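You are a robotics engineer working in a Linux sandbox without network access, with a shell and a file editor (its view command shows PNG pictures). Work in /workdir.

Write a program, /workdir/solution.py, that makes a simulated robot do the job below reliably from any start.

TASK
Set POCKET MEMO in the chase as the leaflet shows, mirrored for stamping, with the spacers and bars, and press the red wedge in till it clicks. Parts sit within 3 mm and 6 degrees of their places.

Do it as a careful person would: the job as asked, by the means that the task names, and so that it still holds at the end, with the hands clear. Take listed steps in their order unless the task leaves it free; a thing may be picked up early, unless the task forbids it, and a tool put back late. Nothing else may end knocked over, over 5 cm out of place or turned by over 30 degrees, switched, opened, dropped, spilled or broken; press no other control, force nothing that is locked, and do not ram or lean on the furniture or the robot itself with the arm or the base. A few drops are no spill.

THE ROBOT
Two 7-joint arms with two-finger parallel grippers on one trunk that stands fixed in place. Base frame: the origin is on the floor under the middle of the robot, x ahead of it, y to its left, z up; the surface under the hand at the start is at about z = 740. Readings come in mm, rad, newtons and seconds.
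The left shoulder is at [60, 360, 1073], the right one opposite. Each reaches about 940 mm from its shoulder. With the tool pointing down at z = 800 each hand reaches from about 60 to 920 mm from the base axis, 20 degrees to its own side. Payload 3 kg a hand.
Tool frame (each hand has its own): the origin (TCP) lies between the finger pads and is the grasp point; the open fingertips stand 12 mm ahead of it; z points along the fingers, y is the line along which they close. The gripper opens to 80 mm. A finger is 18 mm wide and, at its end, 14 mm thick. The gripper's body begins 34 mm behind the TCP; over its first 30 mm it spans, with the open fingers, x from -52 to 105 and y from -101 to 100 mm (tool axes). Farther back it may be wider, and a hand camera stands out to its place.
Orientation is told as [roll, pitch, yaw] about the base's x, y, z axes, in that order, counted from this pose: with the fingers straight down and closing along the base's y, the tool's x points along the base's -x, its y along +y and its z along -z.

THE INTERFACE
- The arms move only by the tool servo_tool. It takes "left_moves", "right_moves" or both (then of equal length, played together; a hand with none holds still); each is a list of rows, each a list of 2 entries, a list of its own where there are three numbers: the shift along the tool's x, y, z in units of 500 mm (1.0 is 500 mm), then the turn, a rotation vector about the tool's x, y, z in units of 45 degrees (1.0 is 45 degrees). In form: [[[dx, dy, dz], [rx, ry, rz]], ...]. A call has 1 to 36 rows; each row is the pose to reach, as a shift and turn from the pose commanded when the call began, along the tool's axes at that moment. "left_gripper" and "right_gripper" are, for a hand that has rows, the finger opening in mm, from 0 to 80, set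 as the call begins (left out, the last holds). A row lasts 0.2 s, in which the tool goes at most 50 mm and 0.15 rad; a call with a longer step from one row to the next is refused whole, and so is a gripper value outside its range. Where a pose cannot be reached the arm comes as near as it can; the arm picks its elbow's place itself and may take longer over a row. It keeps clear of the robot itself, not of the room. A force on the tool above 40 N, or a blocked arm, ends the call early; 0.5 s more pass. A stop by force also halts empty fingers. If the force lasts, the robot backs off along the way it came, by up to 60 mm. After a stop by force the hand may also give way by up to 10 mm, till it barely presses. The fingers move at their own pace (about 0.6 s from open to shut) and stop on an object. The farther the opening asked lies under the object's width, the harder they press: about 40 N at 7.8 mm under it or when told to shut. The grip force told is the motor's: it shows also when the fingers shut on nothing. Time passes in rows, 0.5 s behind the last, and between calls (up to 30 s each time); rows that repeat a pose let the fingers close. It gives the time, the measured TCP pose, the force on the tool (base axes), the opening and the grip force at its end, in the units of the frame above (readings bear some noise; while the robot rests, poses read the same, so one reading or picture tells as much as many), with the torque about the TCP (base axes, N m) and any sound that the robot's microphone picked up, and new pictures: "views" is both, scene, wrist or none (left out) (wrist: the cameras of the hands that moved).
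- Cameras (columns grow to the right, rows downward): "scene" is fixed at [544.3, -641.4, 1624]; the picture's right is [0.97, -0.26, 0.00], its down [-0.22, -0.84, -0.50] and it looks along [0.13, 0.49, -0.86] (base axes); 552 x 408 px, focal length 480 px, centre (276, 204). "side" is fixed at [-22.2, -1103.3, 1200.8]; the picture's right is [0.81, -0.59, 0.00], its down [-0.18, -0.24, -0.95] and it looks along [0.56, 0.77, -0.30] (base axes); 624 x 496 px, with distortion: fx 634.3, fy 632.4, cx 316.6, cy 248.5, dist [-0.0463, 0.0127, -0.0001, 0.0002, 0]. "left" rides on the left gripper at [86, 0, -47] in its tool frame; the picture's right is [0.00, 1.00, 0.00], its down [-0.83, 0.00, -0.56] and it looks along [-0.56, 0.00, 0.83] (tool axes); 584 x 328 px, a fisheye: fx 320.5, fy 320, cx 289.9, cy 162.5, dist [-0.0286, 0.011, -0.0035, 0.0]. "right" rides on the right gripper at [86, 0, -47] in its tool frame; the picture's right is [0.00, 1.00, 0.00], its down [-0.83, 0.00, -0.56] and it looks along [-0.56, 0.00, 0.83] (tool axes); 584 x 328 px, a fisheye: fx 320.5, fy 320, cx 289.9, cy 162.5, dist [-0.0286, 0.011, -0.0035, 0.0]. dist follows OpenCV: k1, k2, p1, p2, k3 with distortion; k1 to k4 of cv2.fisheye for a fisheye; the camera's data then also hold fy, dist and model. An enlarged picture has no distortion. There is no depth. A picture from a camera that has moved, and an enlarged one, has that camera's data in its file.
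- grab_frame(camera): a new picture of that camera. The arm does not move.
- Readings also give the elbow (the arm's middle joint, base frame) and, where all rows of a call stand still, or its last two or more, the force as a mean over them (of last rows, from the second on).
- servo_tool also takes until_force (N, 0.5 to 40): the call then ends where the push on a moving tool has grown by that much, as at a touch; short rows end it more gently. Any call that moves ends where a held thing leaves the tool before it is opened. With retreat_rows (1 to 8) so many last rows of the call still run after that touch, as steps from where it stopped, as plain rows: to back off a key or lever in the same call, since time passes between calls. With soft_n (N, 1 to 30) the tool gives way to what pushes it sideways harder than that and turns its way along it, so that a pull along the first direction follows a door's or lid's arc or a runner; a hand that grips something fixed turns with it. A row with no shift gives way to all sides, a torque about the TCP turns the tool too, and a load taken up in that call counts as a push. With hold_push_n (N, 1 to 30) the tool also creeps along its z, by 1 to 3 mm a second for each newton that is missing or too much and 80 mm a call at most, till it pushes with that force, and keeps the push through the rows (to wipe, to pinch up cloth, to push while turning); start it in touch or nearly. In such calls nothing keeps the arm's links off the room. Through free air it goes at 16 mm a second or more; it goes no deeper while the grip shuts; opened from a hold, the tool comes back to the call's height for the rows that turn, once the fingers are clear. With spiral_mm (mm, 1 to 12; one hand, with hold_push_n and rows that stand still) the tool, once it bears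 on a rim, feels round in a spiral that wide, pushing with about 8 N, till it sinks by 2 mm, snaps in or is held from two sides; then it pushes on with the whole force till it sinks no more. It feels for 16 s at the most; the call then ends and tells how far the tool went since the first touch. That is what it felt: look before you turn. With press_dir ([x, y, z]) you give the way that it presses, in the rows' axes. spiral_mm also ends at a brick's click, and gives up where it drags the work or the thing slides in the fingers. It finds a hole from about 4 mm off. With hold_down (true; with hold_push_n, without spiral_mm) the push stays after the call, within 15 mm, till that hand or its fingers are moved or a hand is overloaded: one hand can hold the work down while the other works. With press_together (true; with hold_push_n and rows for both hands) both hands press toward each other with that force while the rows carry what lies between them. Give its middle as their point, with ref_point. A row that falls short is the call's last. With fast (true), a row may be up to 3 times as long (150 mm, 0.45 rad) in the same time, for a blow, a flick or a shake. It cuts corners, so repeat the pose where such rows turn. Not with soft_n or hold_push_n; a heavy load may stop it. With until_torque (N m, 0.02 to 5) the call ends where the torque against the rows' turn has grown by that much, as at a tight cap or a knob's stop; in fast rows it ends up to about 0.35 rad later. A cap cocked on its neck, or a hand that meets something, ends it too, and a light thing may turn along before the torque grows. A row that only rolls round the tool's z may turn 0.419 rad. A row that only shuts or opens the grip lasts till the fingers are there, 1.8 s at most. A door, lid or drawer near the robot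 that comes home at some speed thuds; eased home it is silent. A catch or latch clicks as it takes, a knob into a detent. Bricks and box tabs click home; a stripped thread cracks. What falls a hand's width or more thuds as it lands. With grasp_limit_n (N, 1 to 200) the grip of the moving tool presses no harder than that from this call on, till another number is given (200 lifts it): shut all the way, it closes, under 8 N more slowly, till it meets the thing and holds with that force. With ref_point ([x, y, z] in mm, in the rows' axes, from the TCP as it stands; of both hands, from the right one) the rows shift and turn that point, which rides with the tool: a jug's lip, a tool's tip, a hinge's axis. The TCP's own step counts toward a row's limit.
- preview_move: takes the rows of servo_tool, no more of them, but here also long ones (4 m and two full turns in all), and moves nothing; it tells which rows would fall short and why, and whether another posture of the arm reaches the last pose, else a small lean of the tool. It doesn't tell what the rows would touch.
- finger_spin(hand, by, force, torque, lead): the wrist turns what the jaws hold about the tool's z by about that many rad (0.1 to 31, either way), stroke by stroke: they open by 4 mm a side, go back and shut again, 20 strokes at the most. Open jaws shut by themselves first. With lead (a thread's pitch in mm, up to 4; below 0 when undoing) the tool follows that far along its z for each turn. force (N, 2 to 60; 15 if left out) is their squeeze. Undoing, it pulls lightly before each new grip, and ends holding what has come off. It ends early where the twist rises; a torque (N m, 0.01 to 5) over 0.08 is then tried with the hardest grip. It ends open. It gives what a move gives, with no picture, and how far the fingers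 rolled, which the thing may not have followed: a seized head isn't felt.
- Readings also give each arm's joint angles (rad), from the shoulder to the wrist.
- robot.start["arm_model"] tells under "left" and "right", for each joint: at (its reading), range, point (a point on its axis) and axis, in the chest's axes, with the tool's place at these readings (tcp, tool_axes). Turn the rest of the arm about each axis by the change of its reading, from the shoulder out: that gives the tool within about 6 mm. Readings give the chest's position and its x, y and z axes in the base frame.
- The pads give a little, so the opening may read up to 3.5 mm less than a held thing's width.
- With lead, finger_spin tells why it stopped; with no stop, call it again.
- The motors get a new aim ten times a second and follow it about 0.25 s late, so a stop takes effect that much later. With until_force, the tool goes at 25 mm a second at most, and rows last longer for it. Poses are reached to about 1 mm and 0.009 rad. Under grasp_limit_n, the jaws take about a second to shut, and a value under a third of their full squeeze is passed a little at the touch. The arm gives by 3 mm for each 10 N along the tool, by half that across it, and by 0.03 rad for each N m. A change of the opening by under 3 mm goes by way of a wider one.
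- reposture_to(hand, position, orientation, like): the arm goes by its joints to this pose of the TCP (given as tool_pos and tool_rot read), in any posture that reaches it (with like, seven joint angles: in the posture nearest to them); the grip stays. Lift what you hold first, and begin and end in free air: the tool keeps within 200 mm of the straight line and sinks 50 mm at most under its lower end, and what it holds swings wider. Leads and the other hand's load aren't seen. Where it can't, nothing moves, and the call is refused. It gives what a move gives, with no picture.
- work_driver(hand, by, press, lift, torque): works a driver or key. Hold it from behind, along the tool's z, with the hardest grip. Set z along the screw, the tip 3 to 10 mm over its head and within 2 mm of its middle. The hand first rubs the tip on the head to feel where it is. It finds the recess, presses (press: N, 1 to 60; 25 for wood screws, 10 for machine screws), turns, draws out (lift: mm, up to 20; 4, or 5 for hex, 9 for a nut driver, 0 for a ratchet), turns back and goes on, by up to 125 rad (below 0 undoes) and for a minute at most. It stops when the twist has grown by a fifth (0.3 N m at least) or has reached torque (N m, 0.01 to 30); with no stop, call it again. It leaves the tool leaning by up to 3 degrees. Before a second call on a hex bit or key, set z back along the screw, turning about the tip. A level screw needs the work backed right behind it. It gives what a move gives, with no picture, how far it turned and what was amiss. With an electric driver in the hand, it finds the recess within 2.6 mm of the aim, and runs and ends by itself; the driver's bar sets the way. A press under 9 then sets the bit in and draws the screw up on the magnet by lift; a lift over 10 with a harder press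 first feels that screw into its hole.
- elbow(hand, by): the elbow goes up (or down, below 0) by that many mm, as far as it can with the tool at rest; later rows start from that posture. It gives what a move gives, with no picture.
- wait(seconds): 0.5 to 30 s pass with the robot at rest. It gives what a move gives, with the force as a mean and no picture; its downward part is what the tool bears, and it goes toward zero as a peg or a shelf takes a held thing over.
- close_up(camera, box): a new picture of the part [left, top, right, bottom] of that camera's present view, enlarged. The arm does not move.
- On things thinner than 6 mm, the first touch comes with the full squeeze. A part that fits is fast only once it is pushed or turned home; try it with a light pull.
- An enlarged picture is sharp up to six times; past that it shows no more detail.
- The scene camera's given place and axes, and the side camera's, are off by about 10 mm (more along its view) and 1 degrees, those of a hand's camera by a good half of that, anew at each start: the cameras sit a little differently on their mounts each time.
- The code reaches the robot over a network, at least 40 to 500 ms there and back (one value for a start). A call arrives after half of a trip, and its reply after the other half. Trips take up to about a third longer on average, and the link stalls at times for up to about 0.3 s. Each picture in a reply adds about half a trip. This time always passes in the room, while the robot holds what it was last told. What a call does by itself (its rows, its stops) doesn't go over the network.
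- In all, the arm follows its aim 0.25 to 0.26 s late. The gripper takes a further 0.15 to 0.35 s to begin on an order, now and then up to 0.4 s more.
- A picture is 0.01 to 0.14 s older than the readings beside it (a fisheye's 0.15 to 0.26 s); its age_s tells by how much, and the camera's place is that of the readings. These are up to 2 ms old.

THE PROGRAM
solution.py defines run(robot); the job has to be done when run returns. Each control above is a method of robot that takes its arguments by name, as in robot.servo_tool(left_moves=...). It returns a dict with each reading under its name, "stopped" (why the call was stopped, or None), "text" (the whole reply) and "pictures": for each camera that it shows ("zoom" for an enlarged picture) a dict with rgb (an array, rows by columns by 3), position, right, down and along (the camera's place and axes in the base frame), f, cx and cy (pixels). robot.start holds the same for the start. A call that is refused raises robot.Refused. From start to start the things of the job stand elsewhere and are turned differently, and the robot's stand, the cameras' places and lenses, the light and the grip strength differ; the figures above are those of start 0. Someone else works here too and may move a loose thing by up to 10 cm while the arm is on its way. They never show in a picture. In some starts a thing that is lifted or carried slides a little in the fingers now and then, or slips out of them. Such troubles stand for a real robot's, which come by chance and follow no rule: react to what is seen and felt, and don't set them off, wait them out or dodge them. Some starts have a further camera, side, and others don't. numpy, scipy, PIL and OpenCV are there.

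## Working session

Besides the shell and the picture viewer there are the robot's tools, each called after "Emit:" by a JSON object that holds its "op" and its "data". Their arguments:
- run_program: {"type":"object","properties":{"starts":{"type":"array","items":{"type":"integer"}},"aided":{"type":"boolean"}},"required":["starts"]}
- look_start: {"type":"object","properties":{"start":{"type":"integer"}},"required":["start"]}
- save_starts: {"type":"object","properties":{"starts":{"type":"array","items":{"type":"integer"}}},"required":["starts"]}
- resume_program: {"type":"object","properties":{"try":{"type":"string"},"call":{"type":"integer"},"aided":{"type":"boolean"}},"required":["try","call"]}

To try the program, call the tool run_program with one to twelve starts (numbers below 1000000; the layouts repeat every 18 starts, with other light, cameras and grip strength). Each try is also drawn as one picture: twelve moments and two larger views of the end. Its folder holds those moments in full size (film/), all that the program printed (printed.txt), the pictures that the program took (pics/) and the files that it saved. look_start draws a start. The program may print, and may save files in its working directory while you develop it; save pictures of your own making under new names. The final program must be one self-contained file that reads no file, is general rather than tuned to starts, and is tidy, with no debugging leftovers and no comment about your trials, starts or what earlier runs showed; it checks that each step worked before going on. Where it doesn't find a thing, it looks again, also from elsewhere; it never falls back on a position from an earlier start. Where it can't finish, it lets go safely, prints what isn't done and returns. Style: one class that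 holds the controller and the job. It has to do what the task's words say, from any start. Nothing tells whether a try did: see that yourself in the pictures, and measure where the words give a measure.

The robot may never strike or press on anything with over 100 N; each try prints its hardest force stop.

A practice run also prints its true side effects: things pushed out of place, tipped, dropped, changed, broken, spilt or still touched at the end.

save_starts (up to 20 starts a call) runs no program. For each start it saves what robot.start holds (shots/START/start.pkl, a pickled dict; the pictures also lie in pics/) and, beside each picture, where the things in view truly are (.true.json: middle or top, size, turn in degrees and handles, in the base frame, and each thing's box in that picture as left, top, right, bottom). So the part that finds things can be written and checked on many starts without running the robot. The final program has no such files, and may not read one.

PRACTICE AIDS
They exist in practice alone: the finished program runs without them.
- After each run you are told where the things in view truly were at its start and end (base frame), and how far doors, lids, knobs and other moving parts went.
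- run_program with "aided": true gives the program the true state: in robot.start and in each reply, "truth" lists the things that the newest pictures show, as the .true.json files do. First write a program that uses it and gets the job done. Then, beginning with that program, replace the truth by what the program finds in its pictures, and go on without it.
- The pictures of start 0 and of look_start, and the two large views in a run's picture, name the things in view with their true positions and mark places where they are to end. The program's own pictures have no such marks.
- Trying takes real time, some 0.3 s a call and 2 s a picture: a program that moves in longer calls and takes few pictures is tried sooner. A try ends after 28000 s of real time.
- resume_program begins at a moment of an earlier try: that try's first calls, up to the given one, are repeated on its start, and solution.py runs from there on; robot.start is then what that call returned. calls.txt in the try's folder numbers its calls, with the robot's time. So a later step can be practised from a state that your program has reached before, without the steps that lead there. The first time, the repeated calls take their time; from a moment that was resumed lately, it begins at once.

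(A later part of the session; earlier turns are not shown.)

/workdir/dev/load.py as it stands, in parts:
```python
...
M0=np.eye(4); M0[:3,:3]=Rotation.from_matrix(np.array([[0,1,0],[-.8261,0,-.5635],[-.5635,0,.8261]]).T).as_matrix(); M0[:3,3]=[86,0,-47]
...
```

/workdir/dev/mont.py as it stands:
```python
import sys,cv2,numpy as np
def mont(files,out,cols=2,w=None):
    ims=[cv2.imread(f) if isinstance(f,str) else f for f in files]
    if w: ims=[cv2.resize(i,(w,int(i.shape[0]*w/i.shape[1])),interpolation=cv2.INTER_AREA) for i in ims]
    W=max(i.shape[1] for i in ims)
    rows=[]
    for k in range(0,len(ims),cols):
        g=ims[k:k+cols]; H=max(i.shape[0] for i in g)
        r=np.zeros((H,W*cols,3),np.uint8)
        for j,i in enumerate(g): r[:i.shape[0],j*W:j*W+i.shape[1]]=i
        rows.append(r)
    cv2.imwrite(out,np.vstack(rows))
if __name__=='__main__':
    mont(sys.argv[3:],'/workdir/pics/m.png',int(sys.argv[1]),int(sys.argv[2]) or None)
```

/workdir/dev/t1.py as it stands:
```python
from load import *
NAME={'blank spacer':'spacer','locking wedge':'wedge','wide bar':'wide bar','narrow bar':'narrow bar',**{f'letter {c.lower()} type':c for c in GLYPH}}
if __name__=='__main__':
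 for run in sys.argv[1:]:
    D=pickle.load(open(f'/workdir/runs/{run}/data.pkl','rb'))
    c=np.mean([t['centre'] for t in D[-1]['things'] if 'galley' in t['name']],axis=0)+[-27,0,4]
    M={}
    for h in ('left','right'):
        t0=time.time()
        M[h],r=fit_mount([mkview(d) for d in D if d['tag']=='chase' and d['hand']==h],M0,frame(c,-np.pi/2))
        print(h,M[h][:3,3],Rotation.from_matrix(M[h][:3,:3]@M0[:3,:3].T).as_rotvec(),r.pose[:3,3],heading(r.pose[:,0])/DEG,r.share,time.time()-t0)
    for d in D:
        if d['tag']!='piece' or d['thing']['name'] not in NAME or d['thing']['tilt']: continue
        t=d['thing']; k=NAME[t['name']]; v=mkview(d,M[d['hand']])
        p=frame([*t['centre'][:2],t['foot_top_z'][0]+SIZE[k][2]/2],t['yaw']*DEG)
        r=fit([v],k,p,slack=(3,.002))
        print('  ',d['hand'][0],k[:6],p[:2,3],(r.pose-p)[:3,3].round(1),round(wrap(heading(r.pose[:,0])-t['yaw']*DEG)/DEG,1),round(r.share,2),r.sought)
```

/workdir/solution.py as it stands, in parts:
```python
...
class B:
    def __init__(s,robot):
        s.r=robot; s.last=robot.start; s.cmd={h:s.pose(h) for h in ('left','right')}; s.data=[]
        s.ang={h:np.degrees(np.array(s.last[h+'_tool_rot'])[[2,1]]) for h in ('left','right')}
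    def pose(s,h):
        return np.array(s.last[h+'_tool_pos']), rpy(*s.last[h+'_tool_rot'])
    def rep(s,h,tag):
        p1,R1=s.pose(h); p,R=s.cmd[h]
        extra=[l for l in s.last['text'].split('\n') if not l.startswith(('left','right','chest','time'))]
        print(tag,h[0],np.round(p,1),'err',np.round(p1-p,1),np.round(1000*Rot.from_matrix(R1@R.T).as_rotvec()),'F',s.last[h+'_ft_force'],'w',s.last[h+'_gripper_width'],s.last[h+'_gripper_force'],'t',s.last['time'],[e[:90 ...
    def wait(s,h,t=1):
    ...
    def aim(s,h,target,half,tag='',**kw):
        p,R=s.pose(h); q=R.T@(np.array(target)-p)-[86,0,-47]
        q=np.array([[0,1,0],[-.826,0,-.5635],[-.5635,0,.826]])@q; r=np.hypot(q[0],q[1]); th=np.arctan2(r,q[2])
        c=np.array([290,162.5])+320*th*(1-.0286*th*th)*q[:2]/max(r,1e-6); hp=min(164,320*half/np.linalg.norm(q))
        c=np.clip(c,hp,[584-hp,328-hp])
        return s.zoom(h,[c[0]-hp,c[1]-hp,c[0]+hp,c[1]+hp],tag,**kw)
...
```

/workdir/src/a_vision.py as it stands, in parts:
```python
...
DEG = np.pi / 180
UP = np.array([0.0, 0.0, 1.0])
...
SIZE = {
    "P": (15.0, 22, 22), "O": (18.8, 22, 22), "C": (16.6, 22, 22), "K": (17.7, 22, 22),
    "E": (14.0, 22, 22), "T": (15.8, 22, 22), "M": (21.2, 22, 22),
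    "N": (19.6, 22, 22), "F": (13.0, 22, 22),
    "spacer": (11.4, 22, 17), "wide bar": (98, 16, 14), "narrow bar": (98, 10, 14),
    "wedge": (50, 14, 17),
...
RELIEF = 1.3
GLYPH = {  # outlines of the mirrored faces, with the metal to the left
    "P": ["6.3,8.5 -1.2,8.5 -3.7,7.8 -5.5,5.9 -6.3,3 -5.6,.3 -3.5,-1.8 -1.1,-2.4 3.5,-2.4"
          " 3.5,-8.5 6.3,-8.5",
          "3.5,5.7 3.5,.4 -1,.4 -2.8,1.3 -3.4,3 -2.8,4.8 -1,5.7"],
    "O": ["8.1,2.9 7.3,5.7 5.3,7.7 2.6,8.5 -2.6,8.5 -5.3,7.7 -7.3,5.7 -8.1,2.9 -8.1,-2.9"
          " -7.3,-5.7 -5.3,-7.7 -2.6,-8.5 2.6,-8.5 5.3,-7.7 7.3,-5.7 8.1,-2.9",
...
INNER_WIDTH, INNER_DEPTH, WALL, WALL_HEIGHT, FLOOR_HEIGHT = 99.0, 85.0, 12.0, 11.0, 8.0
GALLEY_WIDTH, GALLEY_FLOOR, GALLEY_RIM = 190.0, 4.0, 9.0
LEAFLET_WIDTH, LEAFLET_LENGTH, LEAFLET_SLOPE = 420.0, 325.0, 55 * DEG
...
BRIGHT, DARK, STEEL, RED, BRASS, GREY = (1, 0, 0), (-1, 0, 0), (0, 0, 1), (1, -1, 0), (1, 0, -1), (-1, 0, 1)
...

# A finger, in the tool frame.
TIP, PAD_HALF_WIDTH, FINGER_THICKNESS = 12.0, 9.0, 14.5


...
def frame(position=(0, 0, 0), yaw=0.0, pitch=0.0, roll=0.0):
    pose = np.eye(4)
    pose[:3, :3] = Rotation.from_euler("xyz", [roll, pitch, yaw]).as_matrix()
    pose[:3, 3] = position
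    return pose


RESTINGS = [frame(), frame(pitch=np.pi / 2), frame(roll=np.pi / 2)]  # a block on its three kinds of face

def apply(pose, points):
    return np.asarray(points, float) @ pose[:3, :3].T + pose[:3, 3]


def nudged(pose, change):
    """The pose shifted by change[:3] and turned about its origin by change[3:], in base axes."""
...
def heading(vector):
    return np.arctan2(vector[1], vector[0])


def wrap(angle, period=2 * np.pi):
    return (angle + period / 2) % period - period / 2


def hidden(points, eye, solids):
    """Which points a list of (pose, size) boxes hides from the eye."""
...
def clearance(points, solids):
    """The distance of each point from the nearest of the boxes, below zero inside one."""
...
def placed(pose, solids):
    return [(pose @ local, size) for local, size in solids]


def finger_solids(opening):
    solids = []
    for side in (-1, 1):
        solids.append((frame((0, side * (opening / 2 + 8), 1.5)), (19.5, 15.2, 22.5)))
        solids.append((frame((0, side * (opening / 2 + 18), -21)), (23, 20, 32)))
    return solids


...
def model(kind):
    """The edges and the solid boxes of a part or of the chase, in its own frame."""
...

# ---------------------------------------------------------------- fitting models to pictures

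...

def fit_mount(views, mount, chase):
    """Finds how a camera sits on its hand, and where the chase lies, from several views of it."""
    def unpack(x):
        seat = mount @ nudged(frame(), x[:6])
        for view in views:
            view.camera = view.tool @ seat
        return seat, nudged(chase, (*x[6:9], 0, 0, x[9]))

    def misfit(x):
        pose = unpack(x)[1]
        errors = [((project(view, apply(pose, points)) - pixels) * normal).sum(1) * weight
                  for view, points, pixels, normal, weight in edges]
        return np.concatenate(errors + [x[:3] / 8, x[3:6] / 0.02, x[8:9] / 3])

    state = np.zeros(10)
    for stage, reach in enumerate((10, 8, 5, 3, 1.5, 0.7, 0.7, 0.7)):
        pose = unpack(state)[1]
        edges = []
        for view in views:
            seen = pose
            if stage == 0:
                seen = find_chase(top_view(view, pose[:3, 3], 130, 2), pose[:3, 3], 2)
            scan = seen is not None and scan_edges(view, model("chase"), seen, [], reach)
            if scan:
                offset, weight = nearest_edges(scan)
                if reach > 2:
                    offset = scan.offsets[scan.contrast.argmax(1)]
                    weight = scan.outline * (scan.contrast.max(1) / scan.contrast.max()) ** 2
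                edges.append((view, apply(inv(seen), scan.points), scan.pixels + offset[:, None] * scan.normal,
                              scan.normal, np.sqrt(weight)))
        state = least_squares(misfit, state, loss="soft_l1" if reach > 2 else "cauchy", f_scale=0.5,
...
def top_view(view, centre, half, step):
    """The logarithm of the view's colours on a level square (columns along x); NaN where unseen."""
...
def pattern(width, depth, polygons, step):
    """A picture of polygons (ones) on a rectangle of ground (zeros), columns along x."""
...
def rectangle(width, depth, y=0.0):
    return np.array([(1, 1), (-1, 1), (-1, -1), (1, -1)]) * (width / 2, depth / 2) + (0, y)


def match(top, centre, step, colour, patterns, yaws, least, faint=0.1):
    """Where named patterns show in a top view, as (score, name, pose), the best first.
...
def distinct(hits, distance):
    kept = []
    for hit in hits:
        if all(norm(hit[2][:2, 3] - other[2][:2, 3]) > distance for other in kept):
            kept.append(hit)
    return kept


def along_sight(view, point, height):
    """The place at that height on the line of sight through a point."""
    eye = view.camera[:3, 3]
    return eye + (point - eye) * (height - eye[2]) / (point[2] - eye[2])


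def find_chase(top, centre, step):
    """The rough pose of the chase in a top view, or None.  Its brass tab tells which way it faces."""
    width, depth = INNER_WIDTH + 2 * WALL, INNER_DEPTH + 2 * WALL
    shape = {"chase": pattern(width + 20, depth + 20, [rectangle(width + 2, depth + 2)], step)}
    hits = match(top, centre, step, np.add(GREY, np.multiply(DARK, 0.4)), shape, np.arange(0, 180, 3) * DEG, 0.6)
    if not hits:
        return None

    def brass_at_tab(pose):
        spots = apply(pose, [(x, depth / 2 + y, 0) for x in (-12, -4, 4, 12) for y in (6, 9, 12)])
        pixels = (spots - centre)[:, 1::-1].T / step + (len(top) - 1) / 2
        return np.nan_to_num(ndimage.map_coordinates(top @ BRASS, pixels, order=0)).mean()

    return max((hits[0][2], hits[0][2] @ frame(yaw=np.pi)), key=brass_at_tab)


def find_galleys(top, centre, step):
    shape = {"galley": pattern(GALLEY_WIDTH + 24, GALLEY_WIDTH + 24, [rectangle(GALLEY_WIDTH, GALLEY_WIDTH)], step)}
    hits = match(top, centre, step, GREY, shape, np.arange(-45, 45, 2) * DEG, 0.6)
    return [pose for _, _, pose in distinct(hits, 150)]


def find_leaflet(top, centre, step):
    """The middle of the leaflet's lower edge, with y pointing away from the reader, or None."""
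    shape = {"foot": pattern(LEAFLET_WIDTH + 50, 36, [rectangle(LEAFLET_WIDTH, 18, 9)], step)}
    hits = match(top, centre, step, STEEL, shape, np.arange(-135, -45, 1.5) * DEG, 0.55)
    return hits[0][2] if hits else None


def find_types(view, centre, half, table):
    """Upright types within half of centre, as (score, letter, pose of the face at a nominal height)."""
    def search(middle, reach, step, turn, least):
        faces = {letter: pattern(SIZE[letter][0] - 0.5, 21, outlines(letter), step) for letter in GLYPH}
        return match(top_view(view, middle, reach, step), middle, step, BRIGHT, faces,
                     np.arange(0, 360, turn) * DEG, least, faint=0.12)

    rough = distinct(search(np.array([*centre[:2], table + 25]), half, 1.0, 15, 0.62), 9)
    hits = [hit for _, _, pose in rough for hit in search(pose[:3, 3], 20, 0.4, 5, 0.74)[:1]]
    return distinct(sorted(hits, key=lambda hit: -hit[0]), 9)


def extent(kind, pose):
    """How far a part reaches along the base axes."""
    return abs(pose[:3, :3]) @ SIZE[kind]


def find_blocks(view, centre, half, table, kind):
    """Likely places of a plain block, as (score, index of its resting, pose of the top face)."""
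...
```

Emit:
{"op": "run_program", "data": {"starts": [0], "aided": true}}

```text
start 0: the program ran to its end; ended at 8 s after 7 calls; force stops 0; side effects: none; picture: runs/010_start0/film.png
truly, at the start (base frame, mm): letter p type middle [583.0, -154.0, 752.0], turned 12.0 degrees; letter o type middle [937.0, -380.0, 752.0], turned -124.0 degrees; letter c type middle [855.0, -12.0, 752.0], turned 173.0 degrees; letter k type middle [834.0, -441.0, 752.0], turned -73.0 degrees; letter e type middle [535.0, -13.0, 752.0], turned 36.0 degrees; letter t type middle [686.0, -414.0, 752.0], turned 72.0 degrees; blank spacer middle [619.0, -373.0, 748.0], turned -37.0 degrees; letter m type middle [552.0, -71.0, 752.0], turned -179.0 degrees; letter e type middle [688.0, 342.0, 752.0], turned -59.0 degrees; letter m type middle [601.0, -37.0, 752.0], turned 62.0 degrees; letter o type middle [599.0, -332.0, 752.0], turned 123.0 degrees; blank spacer middle [736.0, 299.0, 748.0], turned 177.0 degrees; wide bar middle [637.0, 278.0, 747.0], turned 146.0 degrees; narrow bar middle [654.0, -480.0, 747.0], turned 174.0 degrees; locking wedge middle [744.0, -425.0, 748.0], turned -37.0 degrees; type galley middle [750.0, 115.0, 744.0], turned -90.0 degrees
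truly, at the end (base frame, mm): letter p type middle [583.0, -154.0, 752.0], turned 12.0 degrees; letter o type middle [937.0, -380.0, 752.0], turned -124.0 degrees; letter c type middle [855.0, -12.0, 752.0], turned 173.0 degrees; letter k type middle [834.0, -441.0, 752.0], turned -73.0 degrees; letter e type middle [535.0, -13.0, 752.0], turned 36.0 degrees; letter t type middle [686.0, -414.0, 752.0], turned 72.0 degrees; blank spacer middle [619.0, -373.0, 748.0], turned -37.0 degrees; letter m type middle [552.0, -71.0, 752.0], turned -179.0 degrees; letter e type middle [688.0, 342.0, 752.0], turned -59.0 degrees; letter m type middle [601.0, -37.0, 752.0], turned 62.0 degrees; letter o type middle [599.0, -332.0, 752.0], turned 123.0 degrees; blank spacer middle [736.0, 299.0, 748.0], turned 177.0 degrees; wide bar middle [637.0, 278.0, 747.0], turned 146.0 degrees; narrow bar middle [654.0, -480.0, 747.0], turned 174.0 degrees; locking wedge middle [744.0, -425.0, 748.0], turned -37.0 degrees; letter f type middle [695.0, -220.0, 756.0], turned -95.0 degrees
pe', 'centre': [695.0, -220.0, 756.0], 'size': [13.0, 22.0, 23.0], 'yaw': -95.0, 'tilt': 0, 'foot_top_z': [744.0, 767.0]}]}
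{'stopped': None, 'text': 'every row is in reach', 'every row is in reach': '', 'truth': [{'name': 'letter p type', 'centre': [583.0, -154.0, 752.0], 'size': [15.0, 22.0, 23.0], 'yaw': 12.0, 'tilt': 0, 'foot_top_z': [740.0, 763.0]}, {'name': 'letter o type', 'centre': [937.0, -380.0, 752.0], 'size': [19.0, 22.0, 23.0], 'yaw': -124.0, 'tilt': 0, 'foot_top_z': [740.0, 763.0]}, {'name': 'letter c type', 'centre': [855.0, -12.0, 752.0], 'size': [17.0, 22.0, 23.0], 'yaw': 173.0, 'tilt': 0, 'foot_top_z': [740.0, 763.0]}, {'name': 'letter k type', 'centre': [834.0, -441.0, 752.0], 'size': [18.0, 22.0, 23.0], 'yaw': -73.0, 'tilt': 0, 'foot_top_z': [740.0, 763.0]}, {'name': 'letter e type', 'centre': [535.0, -13.0, 752.0], 'size': [14.0, 22.0, 23.0], 'yaw': 36.0, 'tilt': 0, 'foot_top_z': [740.0, 763.0]}, {'name': 'letter t type', 'centre': [686.0, -414.0, 752.0], 'size': [16.0, 22.0, 23.0], 'yaw': 72.0, 'tilt': 0, 'foot_top_z': [740.0, 763.0]}, {'name': 'blank spacer', 'centre': [619.0, -373.0, 748.0], 'size': [11.0, 22.0, 17.0], 'yaw': -37.0, 'tilt': 0, 'foot_top_z': [740.0, 757.0]}, {'name': 'letter m type', 'centre': [552.0, -71.0, 752.0], 'size': [21.0, 22.0, 23.0], 'yaw': -179.0, 'tilt': 0, 'foot_top_z': [740.0, 763.0]}, {'name': 'letter e type', 'centre': [688.0, 342.0, 752.0], 'size': [14.0, 22.0, 23.0], 'yaw': -59.0, 'tilt': 0, 'foot_top_z': [740.0, 763.0]}, {'name': 'letter m type', 'centre': [601.0, -37.0, 752.0], 'size': [21.0, 22.0, 23.0], 'yaw': 62.0, 'tilt': 0, 'foot_top_z': [740.0, 763.0]}, {'name': 'letter o type', 'centre': [599.0, -332.0, 752.0], 'size': [19.0, 22.0, 23.0], 'yaw': 123.0, 'tilt': 0, 'foot_top_z': [740.0, 763.0]}, {'name': 'blank spacer', 'centre': [736.0, 299.0, 748.0], 'size': [11.0, 22.0, 17.0], 'yaw': 177.0, 'tilt': 0, 'foot_top_z': [740.0, 757.0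]}, {'name': 'wide bar', 'centre': [637.0, 278.0, 747.0], 'size': [98.0, 16.0, 14.0], 'yaw': 146.0, 'tilt': 0, 'foot_top_z': [740.0, 754.0]}, {'name': 'narrow bar', 'centre': [654.0, -480.0, 747.0], 'size': [98.0, 10.0, 14.0], 'yaw': 174.0, 'tilt': 0, 'foot_top_z': [740.0, 754.0]}, {'name': 'locking wedge', 'centre': [744.0, -425.0, 748.0], 'size': [50.0, 14.0, 17.0], 'yaw': -37.0, 'tilt': 0, 'foot_top_z': [740.0, 757.0]}, {'name': 'letter f type', 'centre': [695.0, -220.0, 756.0], 'size': [13.0, 22.0, 23.0], 'yaw': -95.0, 'tilt': 0, 'foot_top_z': [744.0, 767.0]}]}
```

```bash
cd /workdir/dev && cut -c1-420 ../runs/010_start0/printed.txt; python3 - <<'E'
from load import *
ims=[]
for pic,(p,R) in pickle.load(open('../runs/010_start0/data.pkl','rb')):
    im=pic['rgb'][:,:,::-1].copy(); C=np.array([pic['right'],pic['down'],pic['along']])
    def pr(q):
        q=C@(p+R@np.array(q,float)-pic['position']); return tuple((np.array([pic['cx'],pic['cy']])+pic['f']*q[:2]/q[2]).astype(int))
    for a,b in [((-52,0,-34),(105,0,-34)),((-52,0,-64),(105,0,-64)),((0,-101,-34),(0,101,-34)),((0,-101,-64),(0,101,-64)),((0,0,12),(0,0,-150))]:
        cv2.line(im,pr(a),pr(b),(0,0,255),1)
    ims.append(im)
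mont(ims,'../pics/m.png',2)
E
```

```text
{'stopped': None, 'text': 'every row is in reach', 'every row is in reach': '', 'truth': [{'name': 'letter p type', 'centre': [583.0, -154.0, 752.0], 'size': [15.0, 22.0, 23.0], 'yaw': 12.0, 'tilt': 0, 'foot_top_z': [740.0, 763.0]}, {'name': 'letter o type', 'centre': [937.0, -380.0, 752.0], 'size': [19.0, 22.0, 23.0], 'yaw': -124.0, 'tilt': 0, 'foot_top_z': [740.0, 763.0]}, {'name': 'letter c type', 'centre': [855.0
{'stopped': None, 'text': 'right hand would fall short: row 2 (row 2: the arm is stretched; short by 261.0 mm and 0.0 rad; no clear posture reaches the last pose from here)', 'right hand would fall short': 'row 2 (row 2: the arm is stretched; short by 261.0 mm and 0.0 rad; no clear posture reaches the last pose from here)', 'truth': [{'name': 'letter p type', 'centre': [583.0, -154.0, 752.0], 'size': [15.0, 22.0, 23.
{'stopped': None, 'text': 'every row is in reach', 'every row is in reach': '', 'truth': [{'name': 'letter p type', 'centre': [583.0, -154.0, 752.0], 'size': [15.0, 22.0, 23.0], 'yaw': 12.0, 'tilt': 0, 'foot_top_z': [740.0, 763.0]}, {'name': 'letter o type', 'centre': [937.0, -380.0, 752.0], 'size': [19.0, 22.0, 23.0], 'yaw': -124.0, 'tilt': 0, 'foot_top_z': [740.0, 763.0]}, {'name': 'letter c type', 'centre': [855.0
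```

View /workdir/pics/m.png

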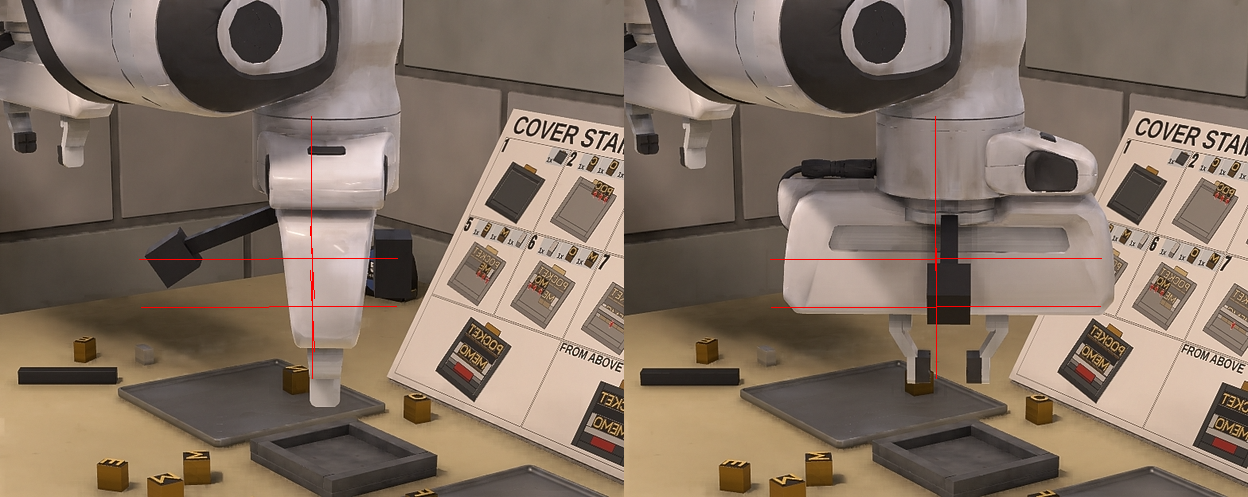

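```bash
cd /workdir && python3 - <<'E'
s=open('src/a_vision.py').read()
s=s.replace('''# A finger, in the tool frame.
TIP, PAD_HALF_WIDTH, FINGER_THICKNESS = 12.0, 9.0, 14.5
''','''# The leaflet's steps: the lines from the tab down, each from right to left.
LINES = [["P", "O", "C", "K", "E", "T"], ["wide bar"], ["spacer", "M", "E", "M", "O", "spacer"],
         ["narrow bar"], ["wedge"]]

# The robot.
TIP, PAD_HALF_WIDTH, FINGER_THICKNESS = 12.0, 9.0, 14.5
FINGERS_DOWN = np.diag([-1.0, 1.0, -1.0, 1.0])
WRIST_BACK, WRIST_ASIDE, ARM_LENGTH = 207.0, 88.0, 702.0
TABLE_GUESS = 740.0
CARRY_HEIGHT = 70.0
''')
s=s.replace('''RESTINGS = [''','''MOUNT = frame((86, 0, -47), yaw=np.pi / 2, roll=-34.3 * DEG)  # the camera on its hand, as drawn
RESTINGS = [''')
s=s.replace('''def finger_solids(opening):''','''def hand_pose(position, yaw=0.0, tilt=0.0, roll=0.0):
    """A pose of the tool.  A positive tilt lifts the camera's side of the hand."""
    return frame(position, yaw, tilt, roll) @ FINGERS_DOWN


def finger_points(opening):
    across = [(y, z) for y in (0, 7, FINGER_THICKNESS) for z in (TIP, 4, -5)] + [(21, -14), (27, -23)]
    return np.array([(x * PAD_HALF_WIDTH, side * (opening / 2 + y), z)
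                     for x in (-1, 0, 1) for side in (-1, 1) for y, z in across])


BODY_POINTS = np.array([*product((-22, 22), np.linspace(-101, 101, 9), [-35]),
                        *product((-33, 33), (-103, 0, 103), [-100]),
                        *product((-55, 80, 108), (-16, 16), (-40, -82))], float)


def finger_solids(opening):''')
old=s[s.index('            if stage == 0:\n                seen = find_chase'):s.index('            scan = seen is not None')]
s=s.replace(old,'''            if stage == 0:
                seen = find_chase(top_view(view, pose[:3, 3], 130, 2), pose[:3, 3], 2, [heading(pose[:, 0])])
''')
old=s[s.index('def find_chase'):s.index('def find_galleys')]
s=s.replace(old,'''def find_chase(top, centre, step, yaws):
    """The rough pose of the chase in a top view, or None."""
    width, depth = INNER_WIDTH + 2 * WALL, INNER_DEPTH + 2 * WALL
    shape = {"chase": pattern(width + 20, depth + 20, [rectangle(width + 2, depth + 2)], step)}
    hits = match(top, centre, step, np.add(GREY, np.multiply(DARK, 0.4)), shape, yaws, 0.55)
    return hits[0][2] if hits else None


''')
old=s[s.index('def find_leaflet'):s.index('def find_types')]
s=s.replace(old,'''def find_leaflet(top, centre, step, chase):
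    """The middle of the leaflet's lower edge, with y pointing away from the chase, or None."""
    shape = {"foot": pattern(LEAFLET_WIDTH + 50, 36, [rectangle(LEAFLET_WIDTH, 18, 9)], step)}
    yaws = heading(chase[:, 0]) + np.arange(-40, 40, 1.5) * DEG
    for _, _, pose in match(top, centre, step, STEEL, shape, yaws, 0.5):
        if 90 < apply(inv(chase), pose[:3, 3])[1] < 330:
            return pose
    return None


''')
open('src/a_vision.py','w').write(s)
E
cat > src/b_job.py <<'E'


# ---------------------------------------------------------------- the job

def lay_out():
    """The place of each part in the chase, in the order of the leaflet's steps."""
    slots, back, behind = [], INNER_DEPTH / 2, WALL_HEIGHT
    for line in LINES:
        right = (INNER_WIDTH if len(line) > 1 else SIZE[line[0]][0]) / 2
        for index, kind in enumerate(line):
            width, depth, height = SIZE[kind]
            slots.append(SimpleNamespace(kind=kind, pose=frame((right - width / 2, back - depth / 2, height / 2)),
                                         first=index == 0, last=index == len(line) - 1, behind=behind, filled=None))
            right -= width
        back, behind = back - depth, height
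    return slots


def setting_grips(slot):
    """Poses of the tool, in the part's frame, that leave room for the fingers at the slot."""
    width, _, height = SIZE[slot.kind]
    top = height / 2 + TIP
    if slot.kind == "wedge":
        return [hand_pose((0, -2, top - 7), np.pi / 2)]
    if slot.kind == "wide bar":
        return [hand_pose((0, 0, top - 9), yaw) for yaw in (0, np.pi)]
    if slot.kind == "narrow bar":  # by the end that lies beside a low spacer
        return [hand_pose((np.cos(yaw) * width / 2, 0, top - 6), yaw) for yaw in (0, np.pi)]
    aside = 0 if slot.first else width / 2 - PAD_HALF_WIDTH - (3 if slot.last else 2)
    return [hand_pose((aside, 0, top - (7.5 if slot.kind in GLYPH else 6)), yaw) for yaw in (0, np.pi)]


def likenesses(kind, pose):
    """The poses in which a part looks and serves the same, the most upright first."""
    turns = [frame()]
    if kind == "O" or kind not in GLYPH:
        turns.append(frame(yaw=np.pi))
    if kind not in GLYPH:
        turns += [frame(pitch=np.pi), frame(roll=np.pi)]
    return sorted((pose @ turn for turn in turns), key=lambda other: -round(other[2, 2], 3))


class Typesetter:
    def __init__(self, robot):
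        self.robot = robot
        self.now = robot.start
        self.arms = [SimpleNamespace(name=name, side=side, shoulder=np.array([60, 360 * side, 1073.0]), mount=MOUNT,
                                     rest=hand_pose((380, 390 * side, 1080)), resting=False, held=None)
                     for name, side in (("right", -1), ("left", 1))]
        for arm in self.arms:
            arm.aim = self.tool(arm)
        self.table = TABLE_GUESS
        self.chase = self.leaflet = None
        self.galleys, self.parts = [], []
        self.slots = lay_out()
        self.clicked = False

    # ------------------------------------------------------------ moving

    def reading(self, arm, name):
        return np.array(self.now[f"{arm.name}_{name}"], float)

    def tool(self, arm):
        return hand_pose(self.reading(arm, "tool_pos"), *self.reading(arm, "tool_rot")[::-1])

    def mid_yaw(self, arm, position):
        """The hand's yaw with the last joint in the middle of its range."""
        return heading(position - arm.shoulder) - arm.side * 45 * DEG

    def angles(self, arm, pose):
        """Yaw, tilt and roll of a tool pose, the yaw on the turn that the wrist can make."""
        roll, tilt, yaw = Rotation.from_matrix((pose @ FINGERS_DOWN)[:3, :3]).as_euler("xyz")
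        middle = self.mid_yaw(arm, pose[:3, 3])
        return np.array([middle + wrap(yaw - middle), tilt, roll])

    def wrist(self, arm, pose):
        flange = pose[:3, 3] - WRIST_BACK * pose[:3, 2]
        outward = flange - arm.shoulder
        outward -= (outward @ pose[:3, 2]) * pose[:3, 2]
        return flange - WRIST_ASIDE * outward / norm(outward), outward

    def reaches(self, arm, pose, spare=0.0):
        wrist, outward = self.wrist(arm, pose)
        twist = wrap(heading(-outward @ pose[:3, :3]) + arm.side * 45 * DEG)
        return (380 + spare < norm(wrist - arm.shoulder) < ARM_LENGTH - spare and abs(twist) < (152 - spare) * DEG
                and arm.side * pose[1, 3] > -230)

    def path(self, arm, start, goal, step):
        one, other = self.angles(arm, start), self.angles(arm, goal)
        shift = goal[:3, 3] - start[:3, 3]
        count = int(max(norm(shift) / step, norm(other - one) / min(0.13, 0.02 * step))) + 1
        return [hand_pose(start[:3, 3] + shift * k / count, *one + (other - one) * k / count)
                for k in range(1, count + 1)]

    def move(self, arm, *goals, step=35.0, opening=None, settle=0, **options):
        """Goes through the goals at step mm a row; tells whether the hand went all the way."""
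        poses = [arm.aim]
        for goal in goals:
            poses += self.path(arm, poses[-1], goal, step)
        poses = poses[1:] + poses[-1:] * settle
        if opening is not None:
            options[f"{arm.name}_gripper"] = float(np.clip(opening, 0, 80))
        arm.resting = False
        for first in range(0, len(poses), 36):
            batch = poses[first:first + 36]
            rows = [[(row[:3, 3] / 500).tolist(), (Rotation.from_matrix(row[:3, :3]).as_rotvec() / (45 * DEG)).tolist()]
                    for row in inv(arm.aim) @ batch]
            self.now = self.robot.servo_tool(**{f"{arm.name}_moves": rows}, **options)
            error = self.tool(arm)[:3, 3] - batch[-1][:3, 3]
            if self.now["stopped"] or "short" in self.now["text"] or norm(error) > 15:
                arm.aim = self.tool(arm)
                return False
            # Rows count from the robot's own aim, which is known only roughly after a stop.
            arm.aim = nudged(batch[-1], error * (0.3 if settle and step > 10 else 0))
        return True

    def lifted(self, pose, height=CARRY_HEIGHT):
        return nudged(pose, UP * max(0, self.table + height - pose[2, 3]))

    def travel(self, arm, goal, opening=None):
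        """Takes the hand to a pose in free air, round the leaflet and with the other arm out of the way."""
        for other in self.arms:
            if other is not arm and not other.resting and goal is not arm.rest:
                self.park(other)

        def drawn_back(pose):
            away = self.leaflet[:3, 1] if self.leaflet is not None else np.zeros(3)
            ahead = (pose[:3, 3] - self.leaflet[:3, 3]) @ away + 170 if away.any() else 0
            return nudged(pose, 20 * UP - away * max(ahead, 40))

        def room_along(route):
            poses = [pose for one, other in zip(route, route[1:]) for pose in self.path(arm, one, other, 25)]
            return min(self.room(arm, poses, width, solids).min(), 8) - 50 * sum(
                not self.reaches(arm, pose, -6) for pose in poses)

        start, solids = self.lifted(arm.aim), self.solids()
        width = max(self.reading(arm, "gripper_width"), opening or 0)
        ways = [[], [drawn_back(start)], [drawn_back(goal)], [drawn_back(start), drawn_back(goal)]]
        route = max(([start, *way, goal] for way in ways), key=room_along)
        if not self.move(arm, *route, step=25 if arm.held else 42, opening=opening, settle=3):
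            raise LookupError(f"the {arm.name} hand was stopped on its way")

    def park(self, arm):
        self.travel(arm, arm.rest)
        arm.resting = True

    # ------------------------------------------------------------ what stands in the way

    def fixtures(self):
        solids = []
        for galley, quarter in product(self.galleys, range(4)):
            rim = galley @ frame(yaw=quarter * np.pi / 2) @ frame((GALLEY_WIDTH / 2 - 2, 0, GALLEY_RIM / 2))
            solids.append((rim, (6, GALLEY_WIDTH, GALLEY_RIM)))
        if self.chase is not None:
            solids += placed(self.chase, model("chase").solids) + self.forme()
        return solids + self.leaflet_solids()

    def leaflet_solids(self):
        if self.leaflet is None:
            return []
        slab = self.leaflet @ frame(roll=LEAFLET_SLOPE) @ frame((0, LEAFLET_LENGTH / 2, -60))
        return [(slab, (LEAFLET_WIDTH + 16, LEAFLET_LENGTH, 124))]

    def forme(self, but=None):
        return [(self.chase @ slot.filled, SIZE[slot.kind]) for slot in self.slots
                if slot.filled is not None and slot is not but]

    def loose_solids(self, but=None):
        return [(part.pose, np.add(SIZE[part.kind], 2 * RELIEF * UP)) for part in self.parts
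                if part.score > 0.5 and (but is None or norm((part.pose - but.pose)[:3, 3]) > 12)]

    def solids(self, but=None):
        ground = [(frame((0, 0, self.table - 100)), (4000, 4000, 200))]
        ground += [(galley, (GALLEY_WIDTH, GALLEY_WIDTH, 2 * GALLEY_FLOOR)) for galley in self.galleys]
        return ground + self.fixtures() + self.loose_solids(but)

    def room(self, arm, poses, opening, solids):
        """The room to spare round the hand, for each of several poses."""
        fingers = finger_points(opening)
        points = np.array([[*apply(pose, np.r_[fingers, BODY_POINTS]), self.wrist(arm, pose)[0]] for pose in poses])
        return (clearance(points, solids) - np.r_[[0] * len(fingers), [5] * len(BODY_POINTS), 75]).min(1)

    def support(self, point):
        """The height of the surface under a point."""
        if (abs(apply(inv(self.chase), point)[:2]) < (INNER_WIDTH / 2, INNER_DEPTH / 2)).all():
            return self.chase[2, 3]
        on_galley = any((abs(apply(inv(galley), point)[:2]) < GALLEY_WIDTH / 2).all() for galley in self.galleys)
        return self.table + GALLEY_FLOOR * on_galley

    # ------------------------------------------------------------ looking

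    def picture(self, arm, target=None, half=None):
        """An enlarged picture from the hand's camera: of half mm round a target, or as wide as can be."""
        middle, radius = np.array([290.0, 164.0]), 164.0
        if target is not None:
            sight = apply(inv(self.tool(arm) @ arm.mount), target)
            radius = np.clip(320 * half / norm(sight), 50, 164)
            middle = middle + 320 * np.arctan2(norm(sight[:2]), sight[2]) * sight[:2] / (norm(sight[:2]) + 1e-6)
            middle = np.clip(middle, radius, np.array([584, 328]) - radius)
        box = [round(edge) for edge in (*(middle.round() - int(radius)), *(middle.round() + int(radius)))]
        shot = self.robot.close_up(camera=arm.name, box=box)["pictures"]["zoom"]
        tool = self.tool(arm)
        axes = Rotation.from_matrix(np.transpose([shot["right"], shot["down"], shot["along"]])).as_matrix()
        tool[:3, :3] = axes @ MOUNT[:3, :3].T
        return SimpleNamespace(arm=arm, tool=tool, camera=tool @ arm.mount, focal=shot["f"],
                               centre=np.array([shot["cx"], shot["cy"]]),
                               image=cv2.GaussianBlur(np.float32(shot["rgb"]), (0, 0), 0.8),
                               fingers=placed(tool, finger_solids(self.reading(arm, "gripper_width"))))

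    def viewpoint(self, arm, target, distance, yaw, tilt=28 * DEG, pull=1.0):
        """A free pose of the hand with the target in sight, turned about as asked."""
        def at(turn, lean):
            pose = hand_pose(target, turn, lean)
            return pose @ frame(distance * np.array([0.47, 0, -0.883]) - MOUNT[:3, 3])

        choices = product(yaw + np.arange(-180, 180, 20) * DEG, np.arange(-35, 36, 7) * DEG)
        solids = self.solids()
        for choice in sorted(choices, key=lambda c: pull * abs(c[0] - yaw) + abs(c[1] - tilt)):
            pose = at(*choice)
            if self.reaches(arm, pose, 10) and self.room(arm, [pose], 80, solids)[0] > 15:
                return pose
        raise LookupError("there is no place to look from")

    def overview(self, shift=(0, 0)):
        """Pictures of the whole table from above."""
        views = []
        for arm, columns in zip(self.arms, ((-520, -290, -60), (170, 400))):
            rows = [(450, 34), (640, 34), (660, 5)]
            for y in columns:
                for x, tilt in rows:
                    camera = hand_pose((x + shift[0], y + shift[1], self.table + 390), 0, tilt * DEG)
                    self.travel(arm, camera @ frame(-MOUNT[:3, 3]), opening=80)
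                    views.append(self.picture(arm))
                rows.reverse()
        return views

    def mosaic(self, views, height):
        centre = np.array([700, -50, height])
        tops = np.array([top_view(view, centre, 660, 3) for view in views])
        return np.ma.median(np.ma.masked_invalid(tops), axis=0).filled(np.nan), centre, 3

    def calibrate(self, arm):
        """Finds how the camera sits on the hand from views of the chase, and feels for the chase's floor."""
        middle = self.chase[:3, 3]
        across = heading(self.chase[:, 1]) - arm.side * 90 * DEG
        views = []
        for aside in (-100, 100):
            self.travel(arm, self.viewpoint(arm, middle + (-60, -aside * arm.side, 0), 290, 0.0, 7 * DEG), 80)
            views.append(self.picture(arm, middle, 105))
        for yaw, tilt, distance in ((0, 0, 170), (across, -10, 170), (across, 25, 190), (2 * across, 25, 220)):
            self.travel(arm, self.viewpoint(arm, middle, distance, yaw, tilt * DEG, pull=3))
            views.append(self.picture(arm, middle, 100))
        mount, found = fit_mount(views, MOUNT, self.chase)
        if found.share < 0.6:
            raise LookupError(f"the {arm.name} camera does not make out the chase")
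        self.chase = found.pose
        above = hand_pose(self.chase[:3, 3] + (TIP + 9) * UP, across)
        if not self.reaches(arm, above):
            above = hand_pose(above[:3, 3] + (-20, 25 * arm.side, 0), across)
        self.travel(arm, self.lifted(above), opening=0)
        self.move(arm, above, step=12, settle=2)
        if self.move(arm, nudged(above, -20 * UP), step=1, until_force=3):
            raise LookupError("the floor of the chase was not felt")
        floor = self.tool(arm)[2, 3] - TIP
        arm.mount, found = fit_mount(views, mount, self.chase, floor)
        self.chase, self.table = found.pose, floor - FLOOR_HEIGHT

    def get_bearings(self, attempt):
        views = self.overview(np.multiply(attempt, (-20, 25)))
        # The tab and the leaflet face away from the setter.
        self.chase = find_chase(*self.mosaic(views, self.table + 10), np.arange(-132, -45, 3) * DEG)
        if self.chase is None:
            raise LookupError("the chase is not in sight")
        self.leaflet = find_leaflet(*self.mosaic(views, self.table), self.chase)
        for arm in self.arms[::-1]:
            self.calibrate(arm)
        for view in views:
            view.camera = view.tool @ view.arm.mount
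        self.leaflet = find_leaflet(*self.mosaic(views, self.table), self.chase)
        self.galleys = [nudged(pose, -5 * UP) for pose in find_galleys(*self.mosaic(views, self.table + 5))]
        self.take_stock(views)

    def detect(self, view, centre, half):
        """Whatever looks like a loose part in one view."""
        def standing(kind, face, rest, relief=0.0):
            height = extent(kind, rest)[2]
            top = along_sight(view, face[:3, 3], self.support(face[:3, 3]) + height + relief)
            return frame(top - (height / 2 + relief) * UP, heading(face[:, 0])) @ rest

        def in_the_open(pose, solids):
            points = pose[:3, 3] + np.array([0 * UP, (self.support(pose[:3, 3]) + 4 - pose[2, 3]) * UP])
            return (clearance(points, solids).min() > 2
                    and not hidden(points, view.camera[:3, 3], self.leaflet_solids()).any())

        parts, solids = [], self.fixtures()
        for score, letter, face in find_types(view, centre, half, self.table):
            pose = standing(letter, face, frame(), RELIEF)
            if in_the_open(pose, self.forme()):
                parts.append(SimpleNamespace(kind=letter, pose=pose, score=score))
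                solids.append((pose, np.add(SIZE[letter], 6)))
        for kind in {slot.kind for slot in self.slots if slot.filled is None and slot.kind not in GLYPH}:
            hits = [(score, standing(kind, face, RESTINGS[index]))
                    for score, index, face in find_blocks(view, centre, half, self.table, kind) if score > 0.25]
            for score, pose in [hit for hit in hits if in_the_open(hit[1], solids)][:5]:
                found = fit([view], kind, pose, solids, reach=3)
                parts.append(SimpleNamespace(kind=kind, pose=found.pose, score=score * (0.3 + 0.7 * found.share)))
        return parts

    def note(self, parts):
        """Keeps the best of the sightings that share a place."""
        self.parts = []
        for part in sorted(parts, key=lambda part: -part.score - (part.kind in GLYPH)):
            rivals = [(other.pose, SIZE[other.kind]) for other in self.parts]
            if clearance(part.pose[:3, 3], rivals) > 1.5:
                self.parts.append(part)

    def take_stock(self, views):
        self.note([part for view in views for part in
                   self.detect(view, along_sight(view, apply(view.camera, UP), self.table), 260)])

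    def examine(self, part):
        """Looks closely at a part and its neighbours; gives the part as it lies now, or None."""
        place = part.pose[:3, 3]
        arm = min(self.arms, key=lambda arm: norm(place - arm.shoulder) + 90 * arm.resting)
        first = self.viewpoint(arm, place, 200, self.angles(arm, arm.aim)[0], pull=0.15)
        self.travel(arm, first, opening=80)
        sightings = self.detect(self.picture(arm, place, 130), place, 125)
        self.note(sightings + [other for other in self.parts if norm(other.pose[:3, 3] - place) > 45])
        near = [other for other in self.parts if other.kind == part.kind and norm(other.pose[:3, 3] - place) < 45]
        if not near:
            return None
        part, half = near[0], max(SIZE[part.kind]) / 2 + 20
        views = [self.picture(arm, part.pose[:3, 3], half)]
        beside = [first @ frame(shift) for shift in ((0, 70, 0), (0, -70, 0), (70, 0, -20), (-70, 0, -20))]
        self.travel(arm, max(beside, key=lambda pose: 100 * self.reaches(arm, pose)
                             + min(15, self.room(arm, [pose], 80, self.solids())[0])))
        views.append(self.picture(arm, part.pose[:3, 3], half))
        found = self.recognise(views, part)
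        if found.share < (0.6 if part.kind in GLYPH else 0.45):
            part.score = 0.0
            return None
        part.pose, part.score = found.pose, 1.0
        return part

    def recognise(self, views, part):
        """Fits a part to close views; a long block is tried on both of its long faces."""
        poses = [part.pose]
        if max(SIZE[part.kind]) > 30:
            rolled = part.pose @ frame(roll=np.pi / 2)
            poses.append(nudged(rolled, UP * (extent(part.kind, rolled) - extent(part.kind, part.pose)) / 2))
        solids = self.fixtures() + self.loose_solids(part)
        fits = [fit(views, part.kind, pose, solids, reach=3, slack=(2, 0.004)) for pose in poses]
        return max(fits, key=lambda found: found.share + 0.05 * abs(found.pose[2, 2]))

    def locate(self, kind):
        for attempt in range(3):
            if attempt:
                self.take_stock(self.overview(np.multiply(attempt - 1, (-40, 50))))
            for _ in range(4):
                choices = [part for part in self.parts if part.kind == kind and part.score > 0.45 - 0.15 * attempt]
                part = choices and self.examine(max(choices, key=lambda part: part.score))
                if part:
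                    return part
        raise RuntimeError(f"the {kind} is nowhere to be seen")

    def refit_chase(self, arm):
        solids = self.forme() + self.loose_solids()
        if arm.held:
            solids.append((self.tool(arm) @ arm.held.pose, np.add(SIZE[arm.held.kind], 3)))
        view = self.picture(arm, self.chase[:3, 3], 95)
        for reach, turn in ((2, 1.5), (12, 8)):
            found = fit([view], "chase", self.chase, solids, reach, turn * DEG, slack=(0.01, 0.0001))
            if found.share > 0.55:
                self.chase = frame((*found.pose[:2, 3], self.chase[2, 3]), heading(found.pose[:, 0]))
                return
        raise LookupError("the chase is not where it was")

    # ------------------------------------------------------------ choosing grips

    def grasp(self, arm, part, pose, grip, solids):
        """A way to take a part that lies at pose with that grip, or None."""
        tool = pose @ grip
        if not (self.reaches(arm, tool) and self.reaches(arm, self.lifted(tool))):
            return None
        width = abs(grip[:3, 1]) @ SIZE[part.kind]
        for gap in (14, 8, 4):
            room = self.room(arm, [tool, nudged(tool, 15 * UP)], width + gap, solids).min()
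            if room > (1.5 if gap > 4 else 0):
                cost = 14 - gap + 3 * arm.resting + norm(tool[:3, 3] - arm.shoulder) / 50
                return SimpleNamespace(arm=arm, pose=pose, grip=grip, width=width, opening=width + gap, cost=cost,
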